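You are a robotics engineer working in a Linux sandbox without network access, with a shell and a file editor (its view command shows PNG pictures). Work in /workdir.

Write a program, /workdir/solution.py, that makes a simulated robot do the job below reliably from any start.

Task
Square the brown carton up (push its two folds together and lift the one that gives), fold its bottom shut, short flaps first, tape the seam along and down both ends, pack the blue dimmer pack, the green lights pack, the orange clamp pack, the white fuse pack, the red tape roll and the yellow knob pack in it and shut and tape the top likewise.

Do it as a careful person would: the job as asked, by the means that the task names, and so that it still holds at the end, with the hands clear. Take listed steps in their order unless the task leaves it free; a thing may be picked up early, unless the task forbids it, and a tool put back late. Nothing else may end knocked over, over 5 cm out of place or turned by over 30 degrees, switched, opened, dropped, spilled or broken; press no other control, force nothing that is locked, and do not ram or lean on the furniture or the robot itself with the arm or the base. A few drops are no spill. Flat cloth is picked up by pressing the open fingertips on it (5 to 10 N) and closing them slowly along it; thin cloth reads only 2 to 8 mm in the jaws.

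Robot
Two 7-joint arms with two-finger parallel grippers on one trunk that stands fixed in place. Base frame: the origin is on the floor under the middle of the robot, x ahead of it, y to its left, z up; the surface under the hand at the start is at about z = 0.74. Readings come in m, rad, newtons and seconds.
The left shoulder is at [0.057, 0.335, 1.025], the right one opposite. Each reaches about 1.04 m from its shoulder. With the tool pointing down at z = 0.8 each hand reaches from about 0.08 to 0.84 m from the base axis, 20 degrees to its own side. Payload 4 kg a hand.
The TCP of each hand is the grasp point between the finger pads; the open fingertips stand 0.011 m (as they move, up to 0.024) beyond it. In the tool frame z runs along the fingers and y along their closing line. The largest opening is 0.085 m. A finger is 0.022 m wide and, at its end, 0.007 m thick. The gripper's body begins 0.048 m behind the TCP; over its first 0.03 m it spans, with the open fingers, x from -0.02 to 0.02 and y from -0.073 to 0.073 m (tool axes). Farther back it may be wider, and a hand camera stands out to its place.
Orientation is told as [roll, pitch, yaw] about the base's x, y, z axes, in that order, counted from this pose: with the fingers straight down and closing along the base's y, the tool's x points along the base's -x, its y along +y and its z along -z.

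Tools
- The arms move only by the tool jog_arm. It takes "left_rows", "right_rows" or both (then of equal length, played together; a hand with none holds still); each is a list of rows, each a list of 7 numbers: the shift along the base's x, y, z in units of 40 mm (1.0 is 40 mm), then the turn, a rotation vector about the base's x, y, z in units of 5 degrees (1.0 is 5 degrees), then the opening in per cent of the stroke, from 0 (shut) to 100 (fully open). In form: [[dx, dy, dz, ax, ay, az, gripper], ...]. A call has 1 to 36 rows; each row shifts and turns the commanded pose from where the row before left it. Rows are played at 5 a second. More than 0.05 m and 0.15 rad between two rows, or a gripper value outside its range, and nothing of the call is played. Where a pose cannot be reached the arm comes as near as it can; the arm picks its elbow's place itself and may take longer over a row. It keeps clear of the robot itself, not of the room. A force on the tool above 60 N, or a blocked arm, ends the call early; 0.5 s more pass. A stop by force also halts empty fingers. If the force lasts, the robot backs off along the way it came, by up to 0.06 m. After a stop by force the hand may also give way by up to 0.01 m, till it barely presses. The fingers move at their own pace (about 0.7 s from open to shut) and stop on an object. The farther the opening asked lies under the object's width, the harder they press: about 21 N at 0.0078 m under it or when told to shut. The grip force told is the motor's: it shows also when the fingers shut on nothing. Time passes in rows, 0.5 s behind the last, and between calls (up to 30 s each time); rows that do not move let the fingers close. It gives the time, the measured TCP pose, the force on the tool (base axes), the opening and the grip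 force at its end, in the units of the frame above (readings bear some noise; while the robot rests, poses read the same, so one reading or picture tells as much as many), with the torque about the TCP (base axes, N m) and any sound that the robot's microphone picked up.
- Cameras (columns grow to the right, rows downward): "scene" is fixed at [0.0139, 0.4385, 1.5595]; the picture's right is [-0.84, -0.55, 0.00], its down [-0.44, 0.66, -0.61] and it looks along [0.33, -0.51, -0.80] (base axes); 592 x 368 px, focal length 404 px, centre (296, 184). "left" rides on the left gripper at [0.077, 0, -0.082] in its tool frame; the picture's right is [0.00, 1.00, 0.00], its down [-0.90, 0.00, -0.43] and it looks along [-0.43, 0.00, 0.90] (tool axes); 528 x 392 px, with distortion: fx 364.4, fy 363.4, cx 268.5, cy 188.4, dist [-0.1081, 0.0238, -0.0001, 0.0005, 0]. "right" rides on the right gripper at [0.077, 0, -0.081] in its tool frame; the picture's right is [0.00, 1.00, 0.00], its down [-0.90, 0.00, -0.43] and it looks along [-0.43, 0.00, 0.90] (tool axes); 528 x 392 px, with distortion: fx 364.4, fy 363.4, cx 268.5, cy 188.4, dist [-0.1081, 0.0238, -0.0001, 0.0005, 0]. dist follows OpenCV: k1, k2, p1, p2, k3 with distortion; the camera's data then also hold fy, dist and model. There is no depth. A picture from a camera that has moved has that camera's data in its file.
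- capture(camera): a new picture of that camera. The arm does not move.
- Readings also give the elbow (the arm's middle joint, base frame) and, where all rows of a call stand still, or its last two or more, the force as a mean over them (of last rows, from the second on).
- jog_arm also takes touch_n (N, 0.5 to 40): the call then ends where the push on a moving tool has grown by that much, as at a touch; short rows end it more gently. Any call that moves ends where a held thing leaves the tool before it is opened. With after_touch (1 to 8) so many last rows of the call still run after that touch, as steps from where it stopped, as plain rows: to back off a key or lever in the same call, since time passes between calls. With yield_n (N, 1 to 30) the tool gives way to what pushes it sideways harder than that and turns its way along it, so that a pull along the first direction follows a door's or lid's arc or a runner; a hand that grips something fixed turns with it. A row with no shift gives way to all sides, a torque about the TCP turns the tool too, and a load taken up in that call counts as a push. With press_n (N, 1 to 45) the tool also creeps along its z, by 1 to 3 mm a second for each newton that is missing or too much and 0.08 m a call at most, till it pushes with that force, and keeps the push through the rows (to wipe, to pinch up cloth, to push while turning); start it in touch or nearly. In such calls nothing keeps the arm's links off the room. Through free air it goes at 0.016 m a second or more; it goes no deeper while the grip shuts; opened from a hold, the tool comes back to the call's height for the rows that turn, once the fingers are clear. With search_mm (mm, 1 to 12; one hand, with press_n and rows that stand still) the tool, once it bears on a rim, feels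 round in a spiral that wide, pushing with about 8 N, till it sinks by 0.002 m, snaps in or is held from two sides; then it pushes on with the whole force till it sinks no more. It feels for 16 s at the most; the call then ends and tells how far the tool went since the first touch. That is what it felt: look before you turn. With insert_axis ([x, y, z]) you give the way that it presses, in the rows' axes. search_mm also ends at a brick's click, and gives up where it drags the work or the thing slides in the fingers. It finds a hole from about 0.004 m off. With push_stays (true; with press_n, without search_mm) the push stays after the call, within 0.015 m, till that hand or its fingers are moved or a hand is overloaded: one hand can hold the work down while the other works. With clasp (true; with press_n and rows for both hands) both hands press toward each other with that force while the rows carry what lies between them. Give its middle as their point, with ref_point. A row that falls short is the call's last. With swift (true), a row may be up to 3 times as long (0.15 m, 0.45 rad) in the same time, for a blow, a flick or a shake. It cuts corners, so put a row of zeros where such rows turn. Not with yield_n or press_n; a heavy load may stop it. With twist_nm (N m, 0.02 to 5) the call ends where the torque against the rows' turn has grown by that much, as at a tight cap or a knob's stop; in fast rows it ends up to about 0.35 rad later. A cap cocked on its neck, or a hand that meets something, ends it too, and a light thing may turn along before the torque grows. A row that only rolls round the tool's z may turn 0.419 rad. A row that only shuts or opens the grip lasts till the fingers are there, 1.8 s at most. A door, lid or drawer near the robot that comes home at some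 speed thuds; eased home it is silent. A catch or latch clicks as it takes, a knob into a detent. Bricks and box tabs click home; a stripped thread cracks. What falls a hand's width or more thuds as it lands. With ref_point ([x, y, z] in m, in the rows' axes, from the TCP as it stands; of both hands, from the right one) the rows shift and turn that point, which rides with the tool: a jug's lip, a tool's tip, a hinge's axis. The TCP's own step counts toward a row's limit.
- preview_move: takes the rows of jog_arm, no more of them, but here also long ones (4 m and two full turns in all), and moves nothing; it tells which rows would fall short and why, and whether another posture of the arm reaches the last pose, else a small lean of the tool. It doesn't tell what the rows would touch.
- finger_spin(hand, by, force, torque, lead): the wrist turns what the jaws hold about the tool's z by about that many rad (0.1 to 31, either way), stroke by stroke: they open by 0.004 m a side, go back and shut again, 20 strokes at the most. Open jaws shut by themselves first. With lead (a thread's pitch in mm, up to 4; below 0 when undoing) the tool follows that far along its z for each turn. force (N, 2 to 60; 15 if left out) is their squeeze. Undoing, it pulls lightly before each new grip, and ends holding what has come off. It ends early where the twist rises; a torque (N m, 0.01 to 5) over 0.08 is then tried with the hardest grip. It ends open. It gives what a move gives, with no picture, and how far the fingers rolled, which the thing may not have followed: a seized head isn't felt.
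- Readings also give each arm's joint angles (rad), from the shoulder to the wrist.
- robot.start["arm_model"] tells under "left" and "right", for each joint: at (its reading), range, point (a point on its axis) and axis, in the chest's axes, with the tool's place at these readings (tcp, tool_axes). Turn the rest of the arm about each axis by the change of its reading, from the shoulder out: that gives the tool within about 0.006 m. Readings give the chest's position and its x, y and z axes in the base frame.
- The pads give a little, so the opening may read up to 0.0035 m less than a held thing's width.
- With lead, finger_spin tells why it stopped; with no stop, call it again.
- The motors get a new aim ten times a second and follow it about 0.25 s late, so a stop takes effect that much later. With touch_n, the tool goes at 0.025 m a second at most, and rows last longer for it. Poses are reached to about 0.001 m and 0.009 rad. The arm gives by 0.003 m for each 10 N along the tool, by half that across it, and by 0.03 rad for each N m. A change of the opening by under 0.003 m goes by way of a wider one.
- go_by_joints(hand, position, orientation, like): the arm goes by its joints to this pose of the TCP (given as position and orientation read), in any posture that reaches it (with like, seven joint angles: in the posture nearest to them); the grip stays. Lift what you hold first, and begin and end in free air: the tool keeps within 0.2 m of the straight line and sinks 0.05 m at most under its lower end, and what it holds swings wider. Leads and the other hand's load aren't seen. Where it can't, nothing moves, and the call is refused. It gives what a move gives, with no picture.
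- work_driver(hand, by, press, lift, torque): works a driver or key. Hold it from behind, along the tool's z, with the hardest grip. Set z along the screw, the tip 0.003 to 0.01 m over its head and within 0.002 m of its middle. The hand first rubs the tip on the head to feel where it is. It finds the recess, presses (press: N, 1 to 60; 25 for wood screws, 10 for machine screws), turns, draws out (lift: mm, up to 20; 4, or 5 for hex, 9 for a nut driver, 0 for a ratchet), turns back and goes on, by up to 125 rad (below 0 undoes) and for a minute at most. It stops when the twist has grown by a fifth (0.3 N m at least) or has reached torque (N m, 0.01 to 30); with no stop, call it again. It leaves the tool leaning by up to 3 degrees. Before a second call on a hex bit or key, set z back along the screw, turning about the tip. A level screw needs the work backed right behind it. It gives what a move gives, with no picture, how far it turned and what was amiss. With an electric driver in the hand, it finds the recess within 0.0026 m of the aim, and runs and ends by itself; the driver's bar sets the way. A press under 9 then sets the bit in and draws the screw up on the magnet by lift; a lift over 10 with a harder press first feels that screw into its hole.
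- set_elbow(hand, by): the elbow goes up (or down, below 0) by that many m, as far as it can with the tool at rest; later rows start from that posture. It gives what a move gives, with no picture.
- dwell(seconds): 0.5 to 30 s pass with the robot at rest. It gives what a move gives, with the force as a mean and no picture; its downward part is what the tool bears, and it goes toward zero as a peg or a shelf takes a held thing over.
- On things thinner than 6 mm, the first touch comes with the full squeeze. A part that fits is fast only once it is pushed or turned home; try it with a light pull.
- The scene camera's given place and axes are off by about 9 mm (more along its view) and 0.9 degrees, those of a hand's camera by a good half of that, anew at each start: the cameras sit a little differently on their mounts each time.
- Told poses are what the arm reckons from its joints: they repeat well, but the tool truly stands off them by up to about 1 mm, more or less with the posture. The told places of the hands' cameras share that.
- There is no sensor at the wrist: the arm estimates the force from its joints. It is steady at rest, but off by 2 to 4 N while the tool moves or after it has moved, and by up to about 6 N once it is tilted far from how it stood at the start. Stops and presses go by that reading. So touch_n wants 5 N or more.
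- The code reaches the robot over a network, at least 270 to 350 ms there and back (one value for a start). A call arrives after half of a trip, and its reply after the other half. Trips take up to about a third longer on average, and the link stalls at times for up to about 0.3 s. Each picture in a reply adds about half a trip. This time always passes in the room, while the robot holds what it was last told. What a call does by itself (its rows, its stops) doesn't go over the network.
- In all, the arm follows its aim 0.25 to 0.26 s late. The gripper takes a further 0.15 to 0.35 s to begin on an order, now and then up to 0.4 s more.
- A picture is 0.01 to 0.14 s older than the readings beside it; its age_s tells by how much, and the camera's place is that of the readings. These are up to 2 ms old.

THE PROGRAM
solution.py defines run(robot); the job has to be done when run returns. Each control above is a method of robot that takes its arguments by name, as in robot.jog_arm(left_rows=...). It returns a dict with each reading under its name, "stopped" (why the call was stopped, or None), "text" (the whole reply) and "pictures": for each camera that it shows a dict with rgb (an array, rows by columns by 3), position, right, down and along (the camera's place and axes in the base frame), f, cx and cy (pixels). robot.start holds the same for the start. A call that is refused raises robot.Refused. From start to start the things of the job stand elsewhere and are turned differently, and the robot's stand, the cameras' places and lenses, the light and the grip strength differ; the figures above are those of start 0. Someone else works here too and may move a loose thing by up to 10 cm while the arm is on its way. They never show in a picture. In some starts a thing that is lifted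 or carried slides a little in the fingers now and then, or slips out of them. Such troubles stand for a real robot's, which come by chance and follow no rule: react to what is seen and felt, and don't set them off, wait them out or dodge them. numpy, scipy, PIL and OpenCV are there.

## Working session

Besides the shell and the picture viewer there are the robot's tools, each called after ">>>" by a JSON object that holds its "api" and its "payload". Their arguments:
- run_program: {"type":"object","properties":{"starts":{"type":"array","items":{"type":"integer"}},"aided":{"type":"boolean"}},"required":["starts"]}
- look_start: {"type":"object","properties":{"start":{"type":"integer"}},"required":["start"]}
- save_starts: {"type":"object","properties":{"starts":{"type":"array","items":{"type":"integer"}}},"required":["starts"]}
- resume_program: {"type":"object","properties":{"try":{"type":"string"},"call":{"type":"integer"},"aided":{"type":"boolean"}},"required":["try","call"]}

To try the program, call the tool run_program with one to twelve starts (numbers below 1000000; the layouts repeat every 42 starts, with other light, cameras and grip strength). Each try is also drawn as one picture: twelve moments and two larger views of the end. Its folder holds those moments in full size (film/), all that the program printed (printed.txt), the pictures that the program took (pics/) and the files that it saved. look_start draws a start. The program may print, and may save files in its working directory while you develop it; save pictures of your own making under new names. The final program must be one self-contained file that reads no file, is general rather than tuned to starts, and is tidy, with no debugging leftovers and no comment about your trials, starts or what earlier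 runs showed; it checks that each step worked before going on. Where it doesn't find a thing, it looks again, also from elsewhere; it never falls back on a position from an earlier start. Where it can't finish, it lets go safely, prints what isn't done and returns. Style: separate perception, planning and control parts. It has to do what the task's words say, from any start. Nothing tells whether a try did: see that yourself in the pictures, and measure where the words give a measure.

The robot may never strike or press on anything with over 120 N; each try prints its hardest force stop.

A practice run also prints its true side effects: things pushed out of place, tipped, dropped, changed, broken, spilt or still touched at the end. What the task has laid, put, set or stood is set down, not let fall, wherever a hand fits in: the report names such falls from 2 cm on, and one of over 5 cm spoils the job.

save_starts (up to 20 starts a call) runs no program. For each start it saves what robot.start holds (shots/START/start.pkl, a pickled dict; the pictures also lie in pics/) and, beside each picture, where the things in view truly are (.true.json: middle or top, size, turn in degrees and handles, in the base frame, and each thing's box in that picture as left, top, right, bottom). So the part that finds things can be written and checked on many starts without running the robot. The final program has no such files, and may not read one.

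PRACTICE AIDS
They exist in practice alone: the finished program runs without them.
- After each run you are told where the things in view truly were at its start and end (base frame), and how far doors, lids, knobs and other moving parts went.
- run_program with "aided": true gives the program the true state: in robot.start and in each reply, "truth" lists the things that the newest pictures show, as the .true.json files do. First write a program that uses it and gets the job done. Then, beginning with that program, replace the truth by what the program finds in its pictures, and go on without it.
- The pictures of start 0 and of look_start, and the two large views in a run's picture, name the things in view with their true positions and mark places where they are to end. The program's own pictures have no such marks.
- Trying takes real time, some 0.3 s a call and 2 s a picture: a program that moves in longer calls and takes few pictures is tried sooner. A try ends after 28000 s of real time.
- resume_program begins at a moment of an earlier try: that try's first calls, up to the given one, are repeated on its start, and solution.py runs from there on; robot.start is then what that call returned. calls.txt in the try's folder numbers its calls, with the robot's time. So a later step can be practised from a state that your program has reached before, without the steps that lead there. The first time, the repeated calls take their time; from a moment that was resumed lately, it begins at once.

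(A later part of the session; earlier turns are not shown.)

View /workdir/tmp/b.png

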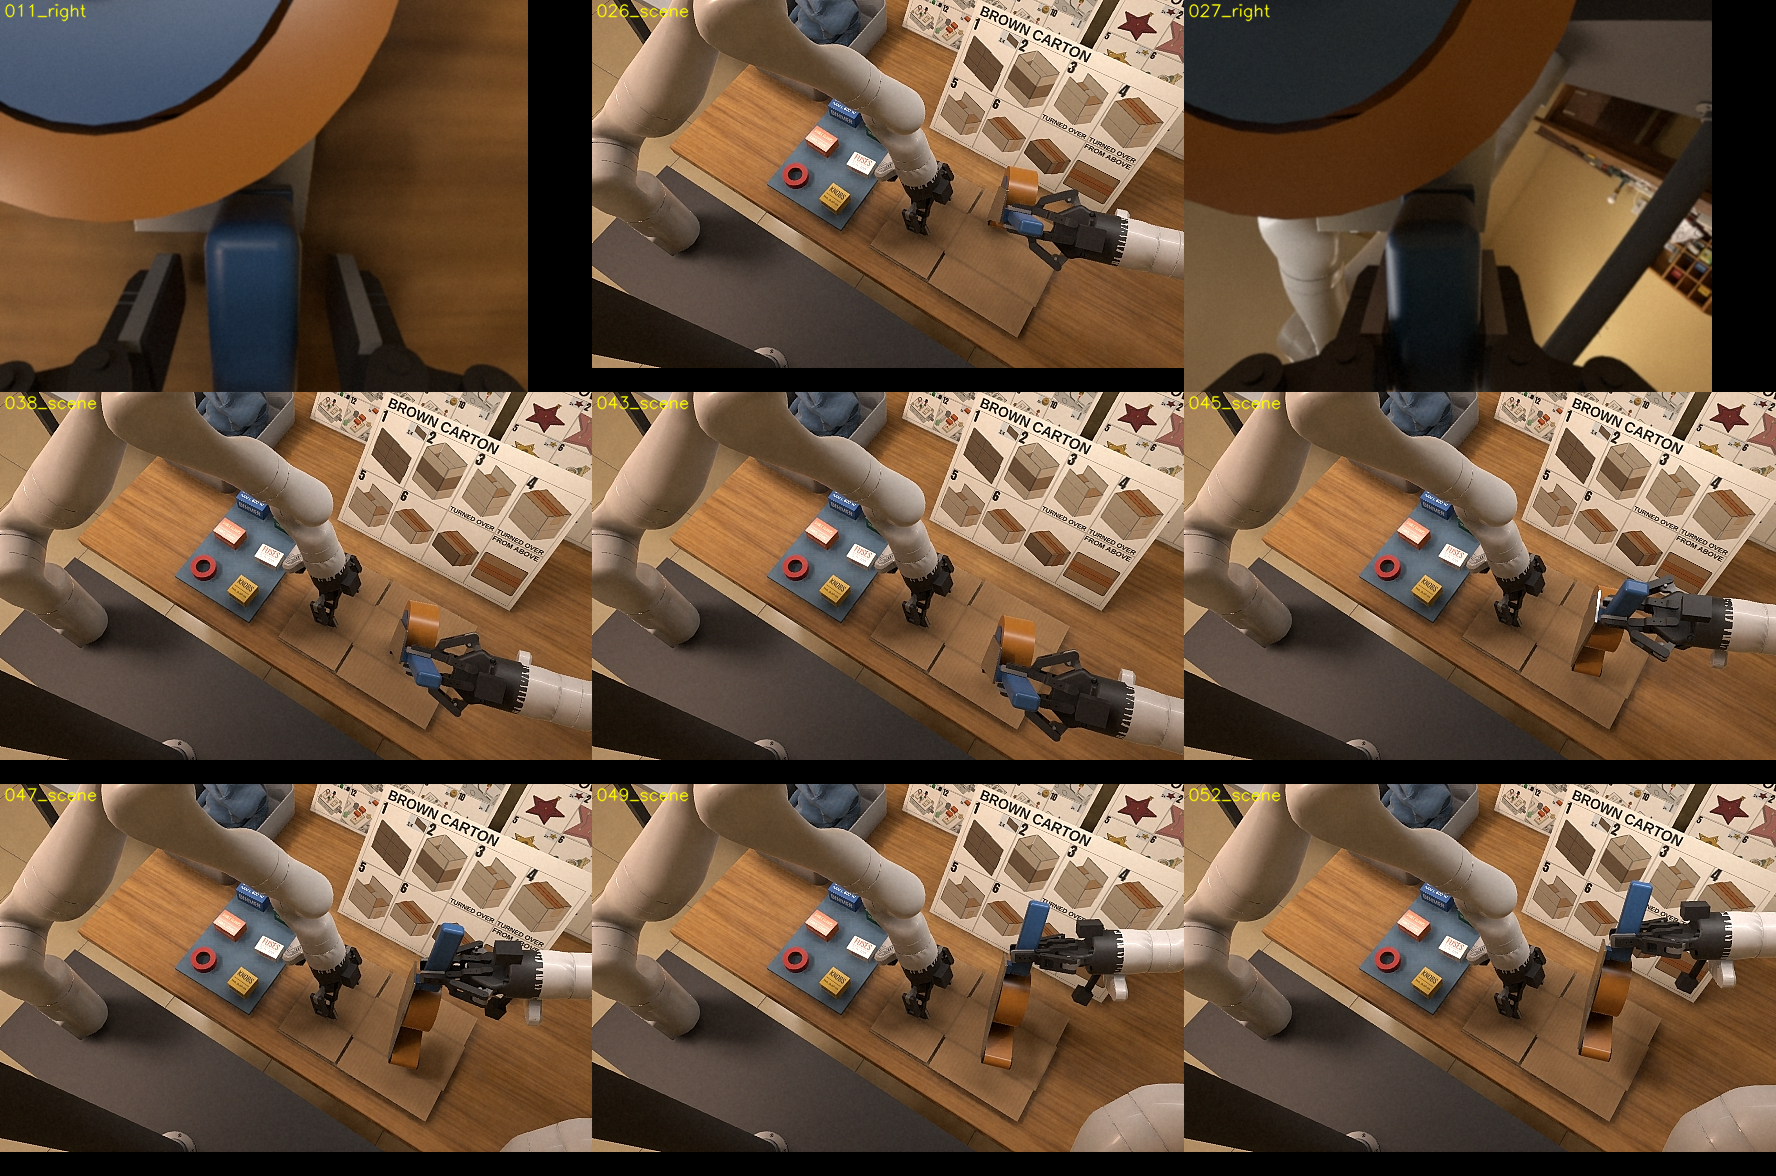

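```bash
cd /workdir; python3 - <<'E'
import cv2,numpy as np
def crop(f,x0,y0,x1,y1,s,g=0.6):
    im=cv2.imread(f)[y0:y1,x0:x1]; im=(255*(im/255.)**g).astype(np.uint8)
    im=cv2.resize(im,None,fx=s,fy=s,interpolation=cv2.INTER_CUBIC); return cv2.copyMakeBorder(im,0,600-im.shape[0],0,600-im.shape[1],0)
a=crop('runs/005_start19/pics/012_right.png',140,272,260,392,5)
b=crop('runs/005_start19/pics/014_right.png',90,272,210,392,5)
c=crop('runs/005_start19/pics/021_right.png',290,272,410,392,5)
d=crop('runs/020_start19/pics/052_scene.png',370,175,470,275,6)
e=crop('runs/015_start19/pics/026_left.png',250,292,400,392,4)
f=crop('runs/005_start19/pics/010_right.png',185,240,285,340,6)
cv2.imwrite('tmp/b.png',np.vstack([np.hstack([a,b,c]),np.hstack([d,e,f])]))
E
```

```text
(no output)
```

View /workdir/tmp/b.png

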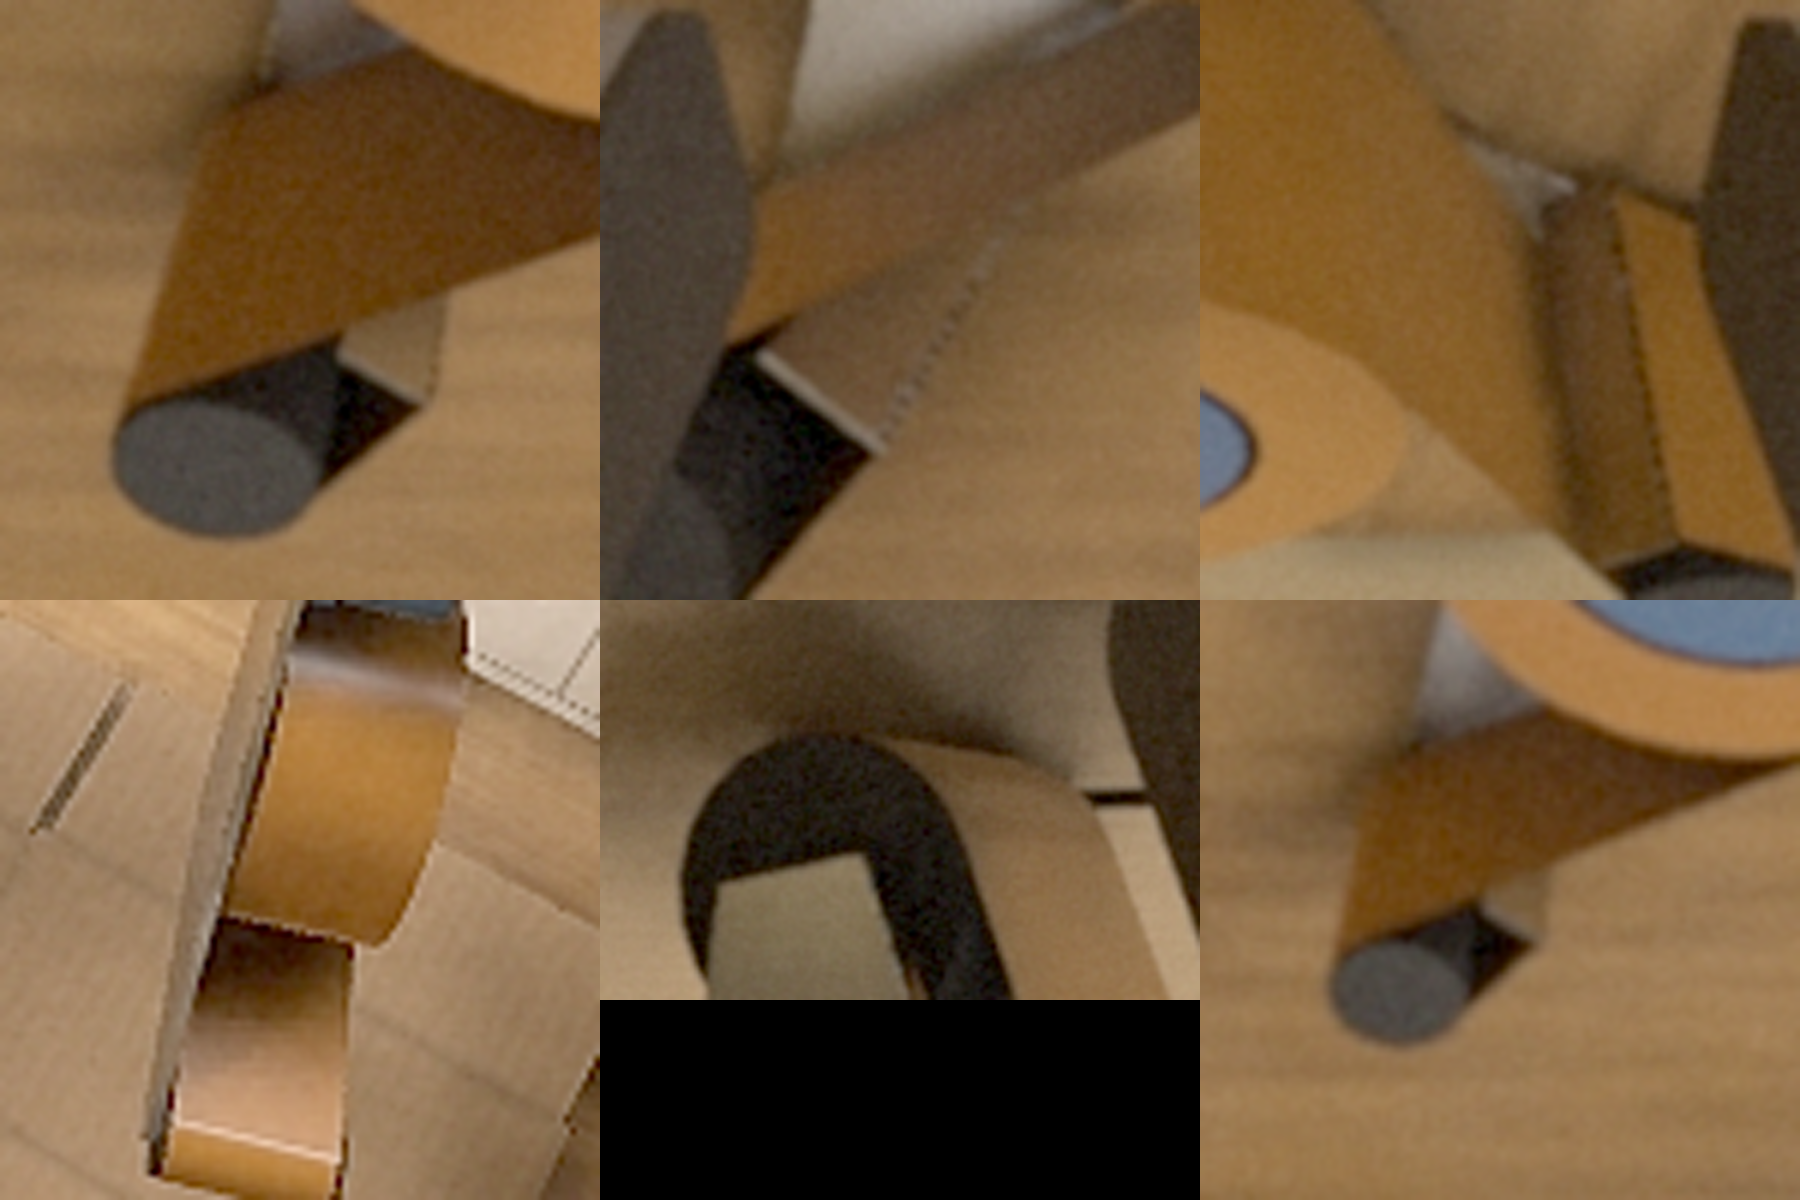

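```bash
cd /workdir; ls; ls dev; cat dev/lib.py; cat dev/kin.py
```

```text
__pycache__
ck
dev
pics
runs
shots
solution.py
start0
tmp
cam.py
e1.py
e2.py
e3.py
e4.py
e5.py
gun.py
kin.py
lib.py
log.py
mk.sh
show.sh
import numpy as np, re, time, pickle, cv2
from scipy.spatial.transform import Rotation as Rot
np.set_printoptions(precision=4,suppress=True,linewidth=160)
R0=np.diag([-1.,1,-1])
def ori(rpy): return Rot.from_euler('xyz',rpy).as_matrix()@R0
def deg(r,p,y): return ori(np.radians([r,p,y]))
def rx(a): return Rot.from_euler('x',a,degrees=True).as_matrix()
def ry(a): return Rot.from_euler('y',a,degrees=True).as_matrix()
def rz(a): return Rot.from_euler('z',a,degrees=True).as_matrix()
def V(*a): return np.array(a,float)
def T(p=(0,0,0),R=np.eye(3)):
    M=np.eye(4);M[:3,:3]=R;M[:3,3]=p;return M
inv=np.linalg.inv
def rotvec(R): return Rot.from_matrix(R).as_rotvec()
def lerp(A,B,s):
    return T(A[:3,3]+(B[:3,3]-A[:3,3])*s,Rot.from_rotvec(rotvec(B[:3,:3]@A[:3,:3].T)*s).as_matrix()@A[:3,:3])
def aim(z,x):
    z=V(*z);z/=np.linalg.norm(z);x=V(*x);x=x-z*(x@z);x/=np.linalg.norm(x)
    return np.array([x,np.cross(z,x),z]).T
H=('left','right')
class Bot:
    def __init__(s,robot):
        s.r=robot; s.last=robot.start; s.n=0
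        s.cmd={h:s.pose(h) for h in H}; s.g={h:100. for h in H}; s.truth={}
        s.note(robot.start)
    def note(s,r):
        for t in r.get('truth') or []: s.truth[t['name']]=t
    def call(s,name,**k):
        r=getattr(s.r,name)(**k); s.n+=1; s.note(r)
        if 'left_position' in r:
            s.last=r
            with open('log.txt','a') as f: f.write(repr((s.n,name,k,{a:b for a,b in r.items() if a not in ('text','pictures')}))+'\n')
        return r
    def pose(s,h): return T(s.last[h+'_position'],ori(s.last[h+'_orientation']))
    def F(s,h): return np.array(s.last[h+'_ft_force'])
    def M(s,h): return np.array(s.last[h+'_wrist_torque'])
    def rows(s,paths,v,w):
        n=max(len(p) for p in paths.values())
        cur=dict(s.cmd); out={h:[] for h in paths}; poses={h:[] for h in paths}
        for i in range(n):
            tgt={h:p[min(i,len(p)-1)] for h,p in paths.items()}
            k=1
            for h in paths:
                k=max(k,np.linalg.norm(tgt[h][:3,3]-cur[h][:3,3])/(v*0.2),np.linalg.norm(rotvec(tgt[h][:3,:3]@cur[h][:3,:3].T))/(w*0.2))
            k=int(np.ceil(k-1e-6))
            for h in paths:
                d=(tgt[h][:3,3]-cur[h][:3,3])/k/0.04; a=np.degrees(rotvec(tgt[h][:3,:3]@cur[h][:3,:3].T))/k/5
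                for j in range(k):
                    out[h].append([*map(float,d),*map(float,a),float(s.g[h])]); poses[h].append(lerp(cur[h],tgt[h],(j+1)/k))
                cur[h]=tgt[h]
        return out,poses
    def move(s,left=None,right=None,v=0.22,w=0.7,gl=None,gr=None,say=None,**opt):
        if gl is not None: s.g['left']=gl
        if gr is not None: s.g['right']=gr
        paths={h:(p if isinstance(p,list) else [p]) for h,p in (('left',left),('right',right)) if p is not None}
        out,poses=s.rows(paths,v,w)
        n=len(next(iter(out.values())))
        for i in range(0,n,36):
            r=s.call('jog_arm',**{h+'_rows':out[h][i:i+36] for h in out},**opt)
            for h in out: s.cmd[h]=poses[h][min(i+36,n)-1]
            if r['stopped']:
                print('  STOP',r['stopped'][:110])
                if 'blocked' in r['stopped']: raise RuntimeError(r['stopped'])
                for h in out: s.cmd[h]=s.pose(h)
                if 'held thing left' in r['stopped']:
                    j=min(i+int(re.search(r'row (\d+)',r['stopped']).group(1))-1,n-1)
                    return s.move(**{h:poses[h][j:] for h in out},v=v*1.3,w=w*1.05,say=say,**opt)
                break
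        for h in out:
            e=s.pose(h)[:3,3]-s.cmd[h][:3,3]; a=np.degrees(rotvec(s.pose(h)[:3,:3]@s.cmd[h][:3,:3].T))
            if say or np.linalg.norm(e)>0.03 or np.linalg.norm(a)>6:
                print(f"[{s.n}] {say or 'OFF'} {h} p",s.pose(h)[:3,3],'err',(e*1000).round(1),a.round(1),'F',s.F(h),'M',s.M(h),'w',s.last[h+'_width'],s.last[h+'_grasp_force'],'el',np.array(s.last[h+'_elbow']).round(2))
        extra=[l for l in r['text'].split('\n') if not l.startswith(('t:','left_','right_','chest','left joints','right joints','hardest','stops so','stopped in'))]
        if extra: print('  TEXT',extra)
        return r
    def grip(s,left=None,right=None,say=None):
        k={h:[s.cmd[h]] for h,g in (('left',left),('right',right)) if g is not None}
        return s.move(**k,gl=left,gr=right,say=say)
    def shift(s,h,d,**k): return s.move(**{h:T(d)@s.cmd[h]},**k)
    def cap(s,c,name=None):
        r=s.call('capture',camera=c)
        return r['pictures'][c]
    def carton(s,tag=''):
        t=s.truth
        c=t.get('brown carton',{})
        print(f'[{s.n}]',tag,c.get('centre'),c.get('yaw'),c.get('tilt'),' '.join(f"{''.join(w[0] for w in n.split()[2:])}={x['now']:.1f}" for n,x in sorted(t.items()) if 'now' in x and (abs(x['now'])>0.6) and n.split()[2:] not in (['back','wall'],['right','wall'])),'FL',s.F('left'),'FR',s.F('right'))
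    def save(s,name):
        pickle.dump({k:v for k,v in s.__dict__.items() if k!='r'},open(f'/workdir/ck/{name}.pkl','wb')); print('CHECKPOINT',name,s.n)
    def load(s,name):
        s.__dict__.update(pickle.load(open(f'/workdir/ck/{name}.pkl','rb')))

import sys,traceback
def run(robot):
    out=sys.stdout; sys.stdout=open('out.txt','w')
    try: main(robot)
    except Exception: traceback.print_exc(file=sys.stdout)
    sys.stdout.close(); sys.stdout=out
class Kin:
    """Batched kinematics: q is (N,7)."""
    def __init__(s,m,chest=(0,0,1.0248)):
        s.q0=np.array(m['at']); s.lim=np.array(m['range']); s.pt=np.array(m['point'])+chest
        s.ax=np.array(m['axis']); s.ax/=np.linalg.norm(s.ax,axis=1)[:,None]
        u,_,vt=np.linalg.svd(np.array(m['tool_axes']).T)
        s.M=T(np.array(m['tcp'])+chest,u@vt)
        s.K=np.array([np.cross(np.eye(3),a) for a in s.ax]); s.K2=s.K@s.K
    def fk(s,q):
        q=np.atleast_2d(q); N=len(q); d=q-s.q0
        Rs=np.eye(3)+np.sin(d)[...,None,None]*s.K+(1-np.cos(d))[...,None,None]*s.K2
        R=np.broadcast_to(np.eye(3),(N,3,3));t=np.zeros((N,3));P=np.empty((N,7,3));A=np.empty((N,7,3))
        for i in range(7):
            P[:,i]=R@s.pt[i]+t;A[:,i]=R@s.ax[i]
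            R=R@Rs[:,i]; t=P[:,i]-R@s.pt[i]
        p=R@s.M[:3,3]+t; R=R@s.M[:3,:3]
        J=np.concatenate([np.cross(A,p[:,None]-P),A],2).transpose(0,2,1)
        return p,R,P,J
    def step(s,q,G,lam=1e-5,cap=0.5):
        p,R,P,J=s.fk(q)
        e=np.concatenate([G[:3,3]-p,Rot.from_matrix(G[:3,:3]@R.transpose(0,2,1)).as_rotvec()],1)
        dq=(J.transpose(0,2,1)@np.linalg.solve(J@J.transpose(0,2,1)+lam*np.eye(6),e[...,None]))[...,0]
        dq/=np.maximum(1,np.abs(dq).max(1,keepdims=True)/cap)
        return q+dq,np.abs(e).max(1)
    def postures(s,G,n=400):
        q=np.random.default_rng(0).uniform(s.lim[:,0],s.lim[:,1],(n,7))
        for i in range(25): q,e=s.step(q,G,1e-3 if i<18 else 1e-5)
        q=(q+np.pi)%(2*np.pi)-np.pi
        return q[(e<1e-3)&(s.margin(q)>0.05)]
    def margin(s,q): return np.minimum(q-s.lim[:,0],s.lim[:,1]-q).min(-1)
    def follow(s,q,path):
        out=[];err=[]
        for G in path:
            q,_=s.step(q,G); q,e=s.step(q,G); out.append(q);err.append(e)
        return np.stack(out,1),np.stack(err,1)
    def spheres(s,q):
        p,R,P,J=s.fk(q)
        seg=lambda a,b,ts:[a+(b-a)*t for t in ts]
        c=seg(P[:,1],P[:,3],(.4,.6,.8,1))+seg(P[:,3],P[:,5],(.25,.5,.75,1))
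        hand=np.array([[0,0,-.25],[0,0,-.18],[0,0,-.11],[.055,.02,-.17],[.055,-.02,-.17],[.08,0,-.085]])
        c=np.concatenate([np.stack(c,1),p[:,None]+hand@R.transpose(0,2,1)],1)
        return c,np.array([.052,.052,.056,.062,.052,.048,.048,.052,.046,.046,.045,.033,.033,.024])
def densify(path,d=0.03,a=0.12):
    out=[path[0]]
    for B in path[1:]:
        A=out[-1]
        k=int(max(np.linalg.norm(B[:3,3]-A[:3,3])/d,np.linalg.norm(rotvec(B[:3,:3]@A[:3,:3].T))/a))+1
        out+=[lerp(A,B,(j+1)/k) for j in range(k)]
    return out
class Room:
    def __init__(s,dx=0,dy=0): s.dx=dx;s.dy=dy
    def dist(s,c):
        x=c[...,0]-s.dx;y=c[...,1]-s.dy;z=c[...,2]-0.74
        wall=y+0.725
        leaf=np.maximum.reduce([(0.555-x)*0.8+z*0.58,z-0.27,y-0.03,-0.42-y])
        mast=np.hypot(c[...,0]+0.05,c[...,1])-0.04
        base=np.hypot(np.hypot(c[...,0]-0.06,np.abs(c[...,1])-0.33),np.maximum(z-0.22,0))-0.05
        return np.minimum.reduce([wall,leaf,z,mast,base])
def clearance(k,q,room,other=None):
    c,r=k.spheres(q); d=room.dist(c)-r
    d[:,8:]+=0.04
    if other is not None:
        oc,orr=other
        d=np.minimum(d,(np.linalg.norm(c[:,:,None]-oc,axis=-1)-orr).min(-1)-r+0.02)
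    return d.min(1)
def rate(k,Q,E,room):
    N,L,_=Q.shape; q=Q.reshape(-1,7)
    cl=clearance(k,q,room).reshape(N,L).min(1)
    mg=k.margin(Q).min(1)
    jump=np.abs(np.diff(Q,axis=1)).max((1,2)) if L>1 else 0*mg
    cost=np.maximum(0,0.08-cl)/0.03+np.maximum(0,0.3-mg)/0.12+np.maximum(0,jump-0.22)/0.1
    cost+=100*(cl<0.02)+100*(mg<0.06)+100*(E.max(1)>0.02)
    return cost,cl,mg,jump
class Bot2(Bot):
    def __init__(s,robot,dx=0,dy=0):
        super().__init__(robot); s.room=Room(dx,dy)
        am=robot.start.get('arm_model') or pickle.load(open('/workdir/shots/19/start.pkl','rb'))['arm_model']
        s.k={h:Kin(am[h]) for h in H}
    def q(s,h): return np.array(s.last[h+'_joint angles'])
    def ready(s,h,path,lift=None):
        """bring the arm to path[0] in a posture from which the path can be followed"""
        k=s.k[h]; path=densify(path); q0=s.q(h)
        lead=densify([s.cmd[h],path[0]])
        Q,E=k.follow(q0[None],lead+path); c0,cl,mg,jp=rate(k,Q,E,s.room)
        if c0[0]<0.8:
            return s.move(**{h:path[0]})
        qs=k.postures(path[0]); Q,E=k.follow(qs,path); c,cl,mg,jp=rate(k,Q,E,s.room)
        o='left' if h=='right' else 'right'; oc,orr=s.k[o].spheres(s.q(o))
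        ts=np.linspace(0,1,25)[:,None]
        tr=q0+(qs-q0)[:,None]*ts
        tc=clearance(k,tr.reshape(-1,7),s.room,(oc[0],orr)).reshape(len(qs),-1).min(1)
        z=k.fk(tr.reshape(-1,7))[0][:,2].reshape(len(qs),-1); sink=np.minimum(z[:,0],z[:,-1])-z.min(1)
        c=c+0.3*np.linalg.norm(qs-q0,axis=1)+100*(tc<0.02)+np.maximum(0,sink-0.01)/0.02
        i=c.argmin()
        if c0[0]<c[i]: return s.move(**{h:path[0]})
        print('posture',h,qs[i].round(2),'cost %.1f clear %.3f margin %.2f jump %.2f transit %.3f sink %.3f (direct %.1f)'%(c[i],cl[i],mg[i],jp[i],tc[i],sink[i],c0[0]))
        if c[i]>100: raise RuntimeError('no posture')
        return s.joints(h,qs[i],path[0])
    def joints(s,h,q,G):
        k=s.k[h]; q0=s.q(h); n=int(np.abs(q-q0).max()/1.0)+1
        for j in range(1,n+1):
            qq=q0+(q-q0)*j/n; p,R,_,_=k.fk(qq); M=T(p[0],R[0]) if j<n else G
            r=s.call('go_by_joints',hand=h,position=[float(x) for x in M[:3,3]],orientation=[float(x) for x in Rot.from_matrix(M[:3,:3]@R0).as_euler('xyz')],like=[float(x) for x in qq])
            if r['stopped'] or np.abs(s.q(h)-qq).max()>0.1: print('  joints',r['stopped'],s.q(h),qq)
        s.cmd[h]=G
def at(p,R,off): return T(V(*p)-R@V(*off),R)
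```

```bash
cd /workdir; cat dev/gun.py dev/e3.py dev/e4.py dev/mk.sh dev/show.sh dev/cam.py; cat shots/19/pics/000_scene.true.json 2>/dev/null | head -150 || ls shots/19
```

```text
up=lambda M,z: T([0,0,z])@M
def gun_on_table(b):
    g=b.truth['blue tape gun']; return T(g['centre'],rz(g['yaw']))@T([0.1415,-0.0505,0])
def gun_in_hand(b,GT):
    """tool pose in the gun frame, from the truth"""
    G=b.pose('right')@inv(GT); g=b.truth['blue tape gun']
    c=(inv(G)@[*g['centre'],1])[:3]; h=(inv(G)@[*g['handles'][0],1])[:3]
    a=np.degrees(np.arctan2(h[2]-c[2],c[0]-h[0])); m=(c+h)/2
    D=T([m[0],0,m[2]],ry(a))@T([0.1885,0,0])
    out=inv(D)@GT
    print('   in hand: turned %.1f'%a,'tcp',out[:3,3].round(4),'tau %.1f'%np.degrees(np.arcsin(out[0,2])),'y',c[1].round(4),h[1].round(4))
    return out
def main(robot):
    b=Bot2(robot)
    X=0.37
    RL=lambda a: rx(-a)@rz(-90)@R0
    RR=lambda a: rx(a)@R0
    W=0.045
    lo=(-0.011,0,0.011)
    ro=(0,-W/2,0.021); ru=(0,W/2+0.002,0.021)
    YL=-0.025
    def ang(): return b.truth['brown carton left wall']['now']
    b.ready('left',[at([X,YL+0.005,0.90],RL(6),lo),at([X,YL+0.005,0.7435],RL(6),lo),at([X,YL-0.1,0.75],RL(12),lo)])
    b.ready('right',[at([X,-0.375,0.88],RR(25),ro),at([X,-0.375,0.7485],RR(25),ro),at([X,-0.2,0.88],RR(0),ro)])
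    b.grip(right=W/0.00085)
    b.move(right=at([X,-0.41,0.78],RR(25),ro),v=0.1)
    zl,zr=0.7425,0.747
    b.move(left=at([X,YL+0.003,zl],RL(6),lo),right=at([X,-0.37,zr],RR(25),ro),v=0.1)
    b.cap('scene')
    def rep(t): b.carton(t+str((b.pose('left')@[*lo,1])[1:3])+str((b.pose('right')@[*ro,1])[1:3]))
    d=0.016
    b.move(left=at([X,YL-d,zl],RL(6),lo),right=at([X,-0.365+d,zr],RR(25),ro),v=0.02);rep('push')
    def poses(a):
        t=np.radians(a); d=np.interp(a,[8,20,45],[0.016,0.005,0.002]); s=0.11*(1-np.cos(t))
        return at([X,YL-s-d,zl+0.003*a/90],RL(6+max(0,a-40)*0.5),lo),at([X,-0.225-s+d-0.14*np.cos(t),zr-0.005+0.14*np.sin(t)-0.003*(a/90)**2],RR(25),ro)
    for As in ((4,8,12,16,20),(30,45,60),(75,90)):
        P=[poses(a) for a in As]
        b.move(left=[p[0] for p in P],right=[p[1] for p in P],v=0.04);rep(f'a{As[-1]}')
        if ang()<10: return
    b.cap('scene')
    y0=-0.335+0.04
    top=lambda a,t,dz=-0.003: at([X,y0-0.14*np.cos(np.radians(a)),0.7465+0.137*np.sin(np.radians(a))+dz],RR(t),ru)
    b.move(right=top(90,25),v=0.02,say='press');rep('press')
    b.move(right=top(90,0),left=b.cmd['left'],v=0.05,w=0.4,say='level');rep('level')
    b.move(left=[T([0,0.03,0.0])@b.cmd['left'],T([0,0.1,0.2])@b.cmd['left']]);rep('left away')
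    b.cap('scene')
    back=80
    for A,wait in ((140,0),(140,10),(155,0),(168,0)):
        b.move(right=[top(a,0) for a in np.linspace(90,A,8)],v=0.06);rep(f'over{A}')
        b.cap('scene')
        if wait: b.call('dwell',seconds=wait)
        a0=ang()
        b.move(right=[top(a,0) for a in np.linspace(A,90,8)],v=0.06);rep('back')
        b.move(right=top(90,0,0.03),v=0.03);rep('free')
        b.call('dwell',seconds=2);rep('free')
        r=ang()
        if r<70: break
        cy=b.truth['brown carton']['centre'][1]; y0=cy-0.1+0.04
        b.move(right=[top(r,0,0.03),top(r,0)],v=0.05)
        b.move(right=[top(a,0) for a in np.linspace(r,90,4)],v=0.05);rep('again')
    b.move(right=top(90,0,0.1));rep('end');b.cap('scene')
def main(robot):
    b=Bot2(robot)
    RL=lambda a: rx(-a)@rz(-90)@R0
    lo=(0.011,0,0.011)
    GP=T([-0.198,0.0335,0.0],ry(-12)@rz(180)@R0)
    GT=T([-0.205,0.0335,-0.004],ry(-36)@rz(180)@R0)
    G0=T([0.5515,-0.5755,0.769])
    psi=20; C=V(0.38,-0.25,0.7525)
    def W(x,z,phi): return T(C+rz(psi)@V(x,0,z+0.012),rz(psi)@ry(phi)@rx(90))@GT
    pick=G0@GP
    path=[up(pick,0.12),pick,up(pick,0.22),W(0.05,0.15,70),W(0.05,0,60),W(-0.06,0,60),W(-0.06,0.06,60),W(-0.06,0.06,130)]
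    b.ready('right',path)
    b.ready('left',[at([0.38,-0.1,0.9],RL(20),lo),at([0.38,-0.1,0.75],RL(20),lo)])
    b.move(right=pick,gr=55,v=0.1); b.cap('right'); b.grip(right=0,say='grip')
    for z in (0.04,0.08,0.1,0.12,0.14,0.17,0.22):
        b.move(right=up(pick,z),v=0.1)
        GT=gun_in_hand(b,GP); print(z,b.last['right_width'],b.last['right_grasp_force'],b.truth['blue tape gun']['foot_top_z'])
        if b.last['right_width']<0.01: return
    b.move(right=[W(0.05,0.15,70)],say='work')
    b.move(left=at([0.38,-0.1,0.746],RL(20),lo),v=0.1,say='hold')
    b.move(right=W(0.05,0.015,60),v=0.1)
    b.cap('scene');b.cap('right')
    seen=set(b.truth)
    def rep(t):
        G=b.pose('right')@inv(GT); g=b.truth['blue tape gun']
        print(f'[{b.n}]',t,'roller',(rz(-psi)@(G[:3,3]-C)*1000).round(1),'F',(rz(-psi)@b.F('right')).round(1),'M',(rz(-psi)@b.M('right')).round(2),'w',b.last['right_width'],b.last['right_grasp_force'],'gun',(inv(G)@[*g['centre'],1])[:3].round(3),'FL',b.F('left'))
        for n in set(b.truth)-seen: print('   ',b.truth[n])
    GT=gun_in_hand(b,GT)
    rep('above')
    for z in (0.005,0,-0.003,-0.006):
        b.move(right=W(0.05,z,60),v=0.02);rep(f'z{z}')
    for x in (0.04,0.02,0,-0.03):
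        b.move(right=W(x,-0.006,60),v=0.03);rep(f'x{x}')
    b.cap('scene');rep('')
    for x,z in ((-0.035,0.005),(-0.05,0.02),(-0.07,0.035)):
        b.move(right=W(x,z,60),v=0.03);rep(f'lift{z}')
    b.cap('scene')
    for phi in (90,110,130):
        b.move(right=W(-0.07,0.035+(phi-60)*0.0003,phi),v=0.06);rep(f'phi{phi}')
        b.cap('scene')
    for z in (0.08,0.11):
        b.move(right=W(-0.07,z,130),v=0.03);rep(f'up{z}')
    b.cap('scene');rep('')
#!/bin/bash
cd /workdir; cat dev/lib.py dev/kin.py "$@" > solution.py; python3 -m py_compile solution.py
#!/bin/bash
cd /workdir; date; d=$(ls -d runs/* | tail -1); echo $d; cut -c1-230 $d/out.txt; python3 tmp/mont.py tmp/b.png ${1:-3} ${2:-1} $(ls $d/pics/*.png | grep -v /000_)
import json,cv2,numpy as np
class Cam:
    def __init__(s,f):
        d=json.load(open(f[:-4]+'.json')); s.d=d; s.im=cv2.imread(f)
        s.p=np.array(d['position']); s.R=np.array([d['right'],d['down'],d['along']]).T
        s.K=np.array([[d['f'],0,d['cx']],[0,d.get('fy',d['f']),d['cy']],[0,0,1]]); s.D=np.array(d.get('dist',[0]*5),float)
    def ray(s,u,v):
        x=cv2.undistortPoints(np.array([[[u,v]]],float),s.K,s.D)[0,0]
        r=s.R@np.array([x[0],x[1],1]); return r/np.linalg.norm(r)
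    def onz(s,u,v,z):
        r=s.ray(u,v); return s.p+r*(z-s.p[2])/r[2]
    def proj(s,P):
        P=(np.atleast_2d(P)-s.p)@s.R
        return cv2.projectPoints(P.reshape(-1,1,3),np.zeros(3),np.zeros(3),s.K,s.D)[0][:,0]
    def plane(s,o,ex,ey,w,h,res):
        a,b=np.meshgrid(np.arange(int(w/res))*res,np.arange(int(h/res))*res)
        P=np.array(o)+a[...,None]*np.array(ex)+b[...,None]*np.array(ey)
        uv=s.proj(P.reshape(-1,3)).reshape(*a.shape,2).astype(np.float32)
        return cv2.remap(s.im,uv[...,0],uv[...,1],cv2.INTER_CUBIC)
def tri(obs):
    A=np.zeros((3,3));b=np.zeros(3)
    for c,u,v in obs:
        r=c.ray(u,v);M=np.eye(3)-np.outer(r,r);A+=M;b+=M@c.p
    return np.linalg.solve(A,b)
{"time_s": 0.0, "things": [{"name": "brown carton", "centre": [0.37, -0.125, 0.742], "size": [0.2, 0.101, 0.004], "yaw": -90.0, "tilt": 0, "foot_top_z": [0.74, 0.743]}, {"name": "blue dimmer pack", "centre": [0.49, 0.192, 0.771], "size": [0.072, 0.05, 0.04], "yaw": -88.0, "tilt": 0, "foot_top_z": [0.751, 0.791], "box": [236, 90, 275, 129]}, {"name": "brown carton inside", "top": [0.325, -0.125, 0.813], "size": [0.188, 0.128], "yaw": -90.0}, {"name": "green lights pack", "centre": [0.49, 0.086, 0.771], "size": [0.076, 0.052, 0.04], "yaw": -92.0, "tilt": 0, "foot_top_z": [0.751, 0.791], "box": [274, 110, 315, 151]}, {"name": "orange clamp pack", "centre": [0.39, 0.192, 0.766], "size": [0.06, 0.042, 0.03], "yaw": -93.0, "tilt": 0, "foot_top_z": [0.751, 0.781], "box": [213, 126, 247, 159]}, {"name": "white fuse pack", "centre": [0.39, 0.086, 0.762], "size": [0.054, 0.036, 0.022], "yaw": -86.0, "tilt": 0, "foot_top_z": [0.751, 0.773], "box": [255, 152, 284, 179]}, {"name": "red tape roll", "centre": [0.292, 0.192, 0.76], "size": [0.054, 0.054, 0.019], "yaw": -90.0, "tilt": 0, "foot_top_z":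 [0.751, 0.77], "box": [191, 163, 217, 189]}, {"name": "yellow knob pack", "centre": [0.292, 0.086, 0.765], "size": [0.046, 0.046, 0.028], "yaw": -94.0, "tilt": 0, "foot_top_z": [0.751, 0.779], "box": [227, 183, 259, 216]}, {"name": "carton leaflet", "centre": [0.66, -0.195, 0.873], "size": [0.42, 0.193, 0.265], "yaw": -90.0, "tilt": 0, "foot_top_z": [0.74, 1.005], "box": [337, 0, 579, 219]}, {"name": "brown carton back top flap", "centre": [0.456, -0.265, 0.751], "handles": [[0.484, -0.265, 0.751]], "moves": "turns", "axis": [0.0, 1.0, 0.0], "pivot": [0.421, -0.265, 0.751], "now": 0.0, "shut_open": [90.0, 0.0], "box": [378, 189, 478, 262]}, {"name": "brown carton back wall", "centre": [0.37, -0.265, 0.751], "moves": "turns", "axis": [-1.0, 0.0, 0.0], "pivot": [0.37, -0.365, 0.749], "now": 178.0, "shut_open": [90.0, 0.0], "box": [352, 213, 465, 307]}, {"name": "brown carton front top flap", "centre": [0.456, -0.125, 0.742], "handles": [[0.484, -0.125, 0.742]], "moves": "turns", "axis": [0.0, -1.0, 0.0], "pivot": [0.421, -0.125, 0.742], "now": 0.0, "shut_open": [90.0, 0.0], "box": [337, 160, 392, 214]}, {"name": "brown carton left top flap", "centre": [0.452, -0.095, 0.748], "handles": [[0.48, -0.095, 0.748]], "moves": "turns", "axis": [0.0, 1.0, -0.03], "pivot": [0.417, -0.095, 0.748], "now": 0.0, "shut_open": [90.0, 0.0], "box": [320, 160, 390, 214]}, {"name": "brown carton left wall", "centre": [0.37, -0.095, 0.748], "moves": "turns", "axis": [-1.0, 0.0, 0.0], "pivot": [0.37, -0.165, 0.749], "now": 2.0, "shut_open": [90.0, 0.0], "box": [295, 184, 375, 251]}, {"name": "goods board", "centre": [0.39, 0.14, 0.745], "size": [0.2, 0.29, 0.011], "yaw": -90.0, "tilt": 0, "foot_top_z": [0.74, 0.751], "box": [175, 105, 322, 231]}, {"name": "brown carton back bottom flap", "centre":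 [0.284, -0.265, 0.751], "handles": [[0.256, -0.297, 0.751]], "moves": "turns", "axis": [0.0, -1.0, 0.0], "pivot": [0.319, -0.265, 0.751], "now": 0.0, "shut_open": [90.0, 0.0], "box": [336, 254, 441, 338]}]}
```

View /workdir/start0/pics/000_scene.png

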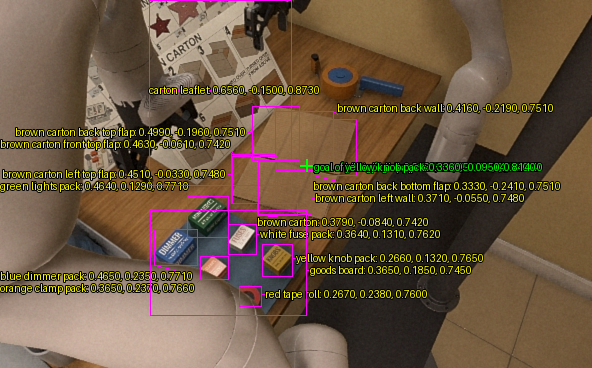

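```bash
cd /workdir; ls runs runs/* | head -100; ls tmp; nproc
```

```text
runs:
002_start1
005_start19
006_start19
007_start19
008_start19
009_start19
010_start19
011_start19
012_start19
013_start19
014_start19
015_start19
016_start0
016_start19
017_start0
017_start19
018_start0
019_start19
020_start19

runs/002_start1:
pics

runs/005_start19:
calls.txt
film
film.png
pics
printed.txt
solution.py

runs/006_start19:
calls.txt
film
film.png
pics
printed.txt
solution.py

runs/007_start19:
calls.txt
film
film.png
log.txt
pics
printed.txt
solution.py

runs/008_start19:
calls.txt
film
film.png
log.txt
out.txt
pics
printed.txt
solution.py

runs/009_start19:
calls.txt
film
film.png
log.txt
out.txt
pics
printed.txt
solution.py

runs/010_start19:
calls.txt
film
film.png
log.txt
out.txt
pics
printed.txt
solution.py

runs/011_start19:
calls.txt
film
film.png
log.txt
out.txt
pics
printed.txt
solution.py

runs/012_start19:
calls.txt
film
film.png
log.txt
out.txt
pics
printed.txt
solution.py

runs/013_start19:
a.png
b.png
c.png
k.py
m.py
mont.py
tab.py
tab2.py
tab3.py
2
```

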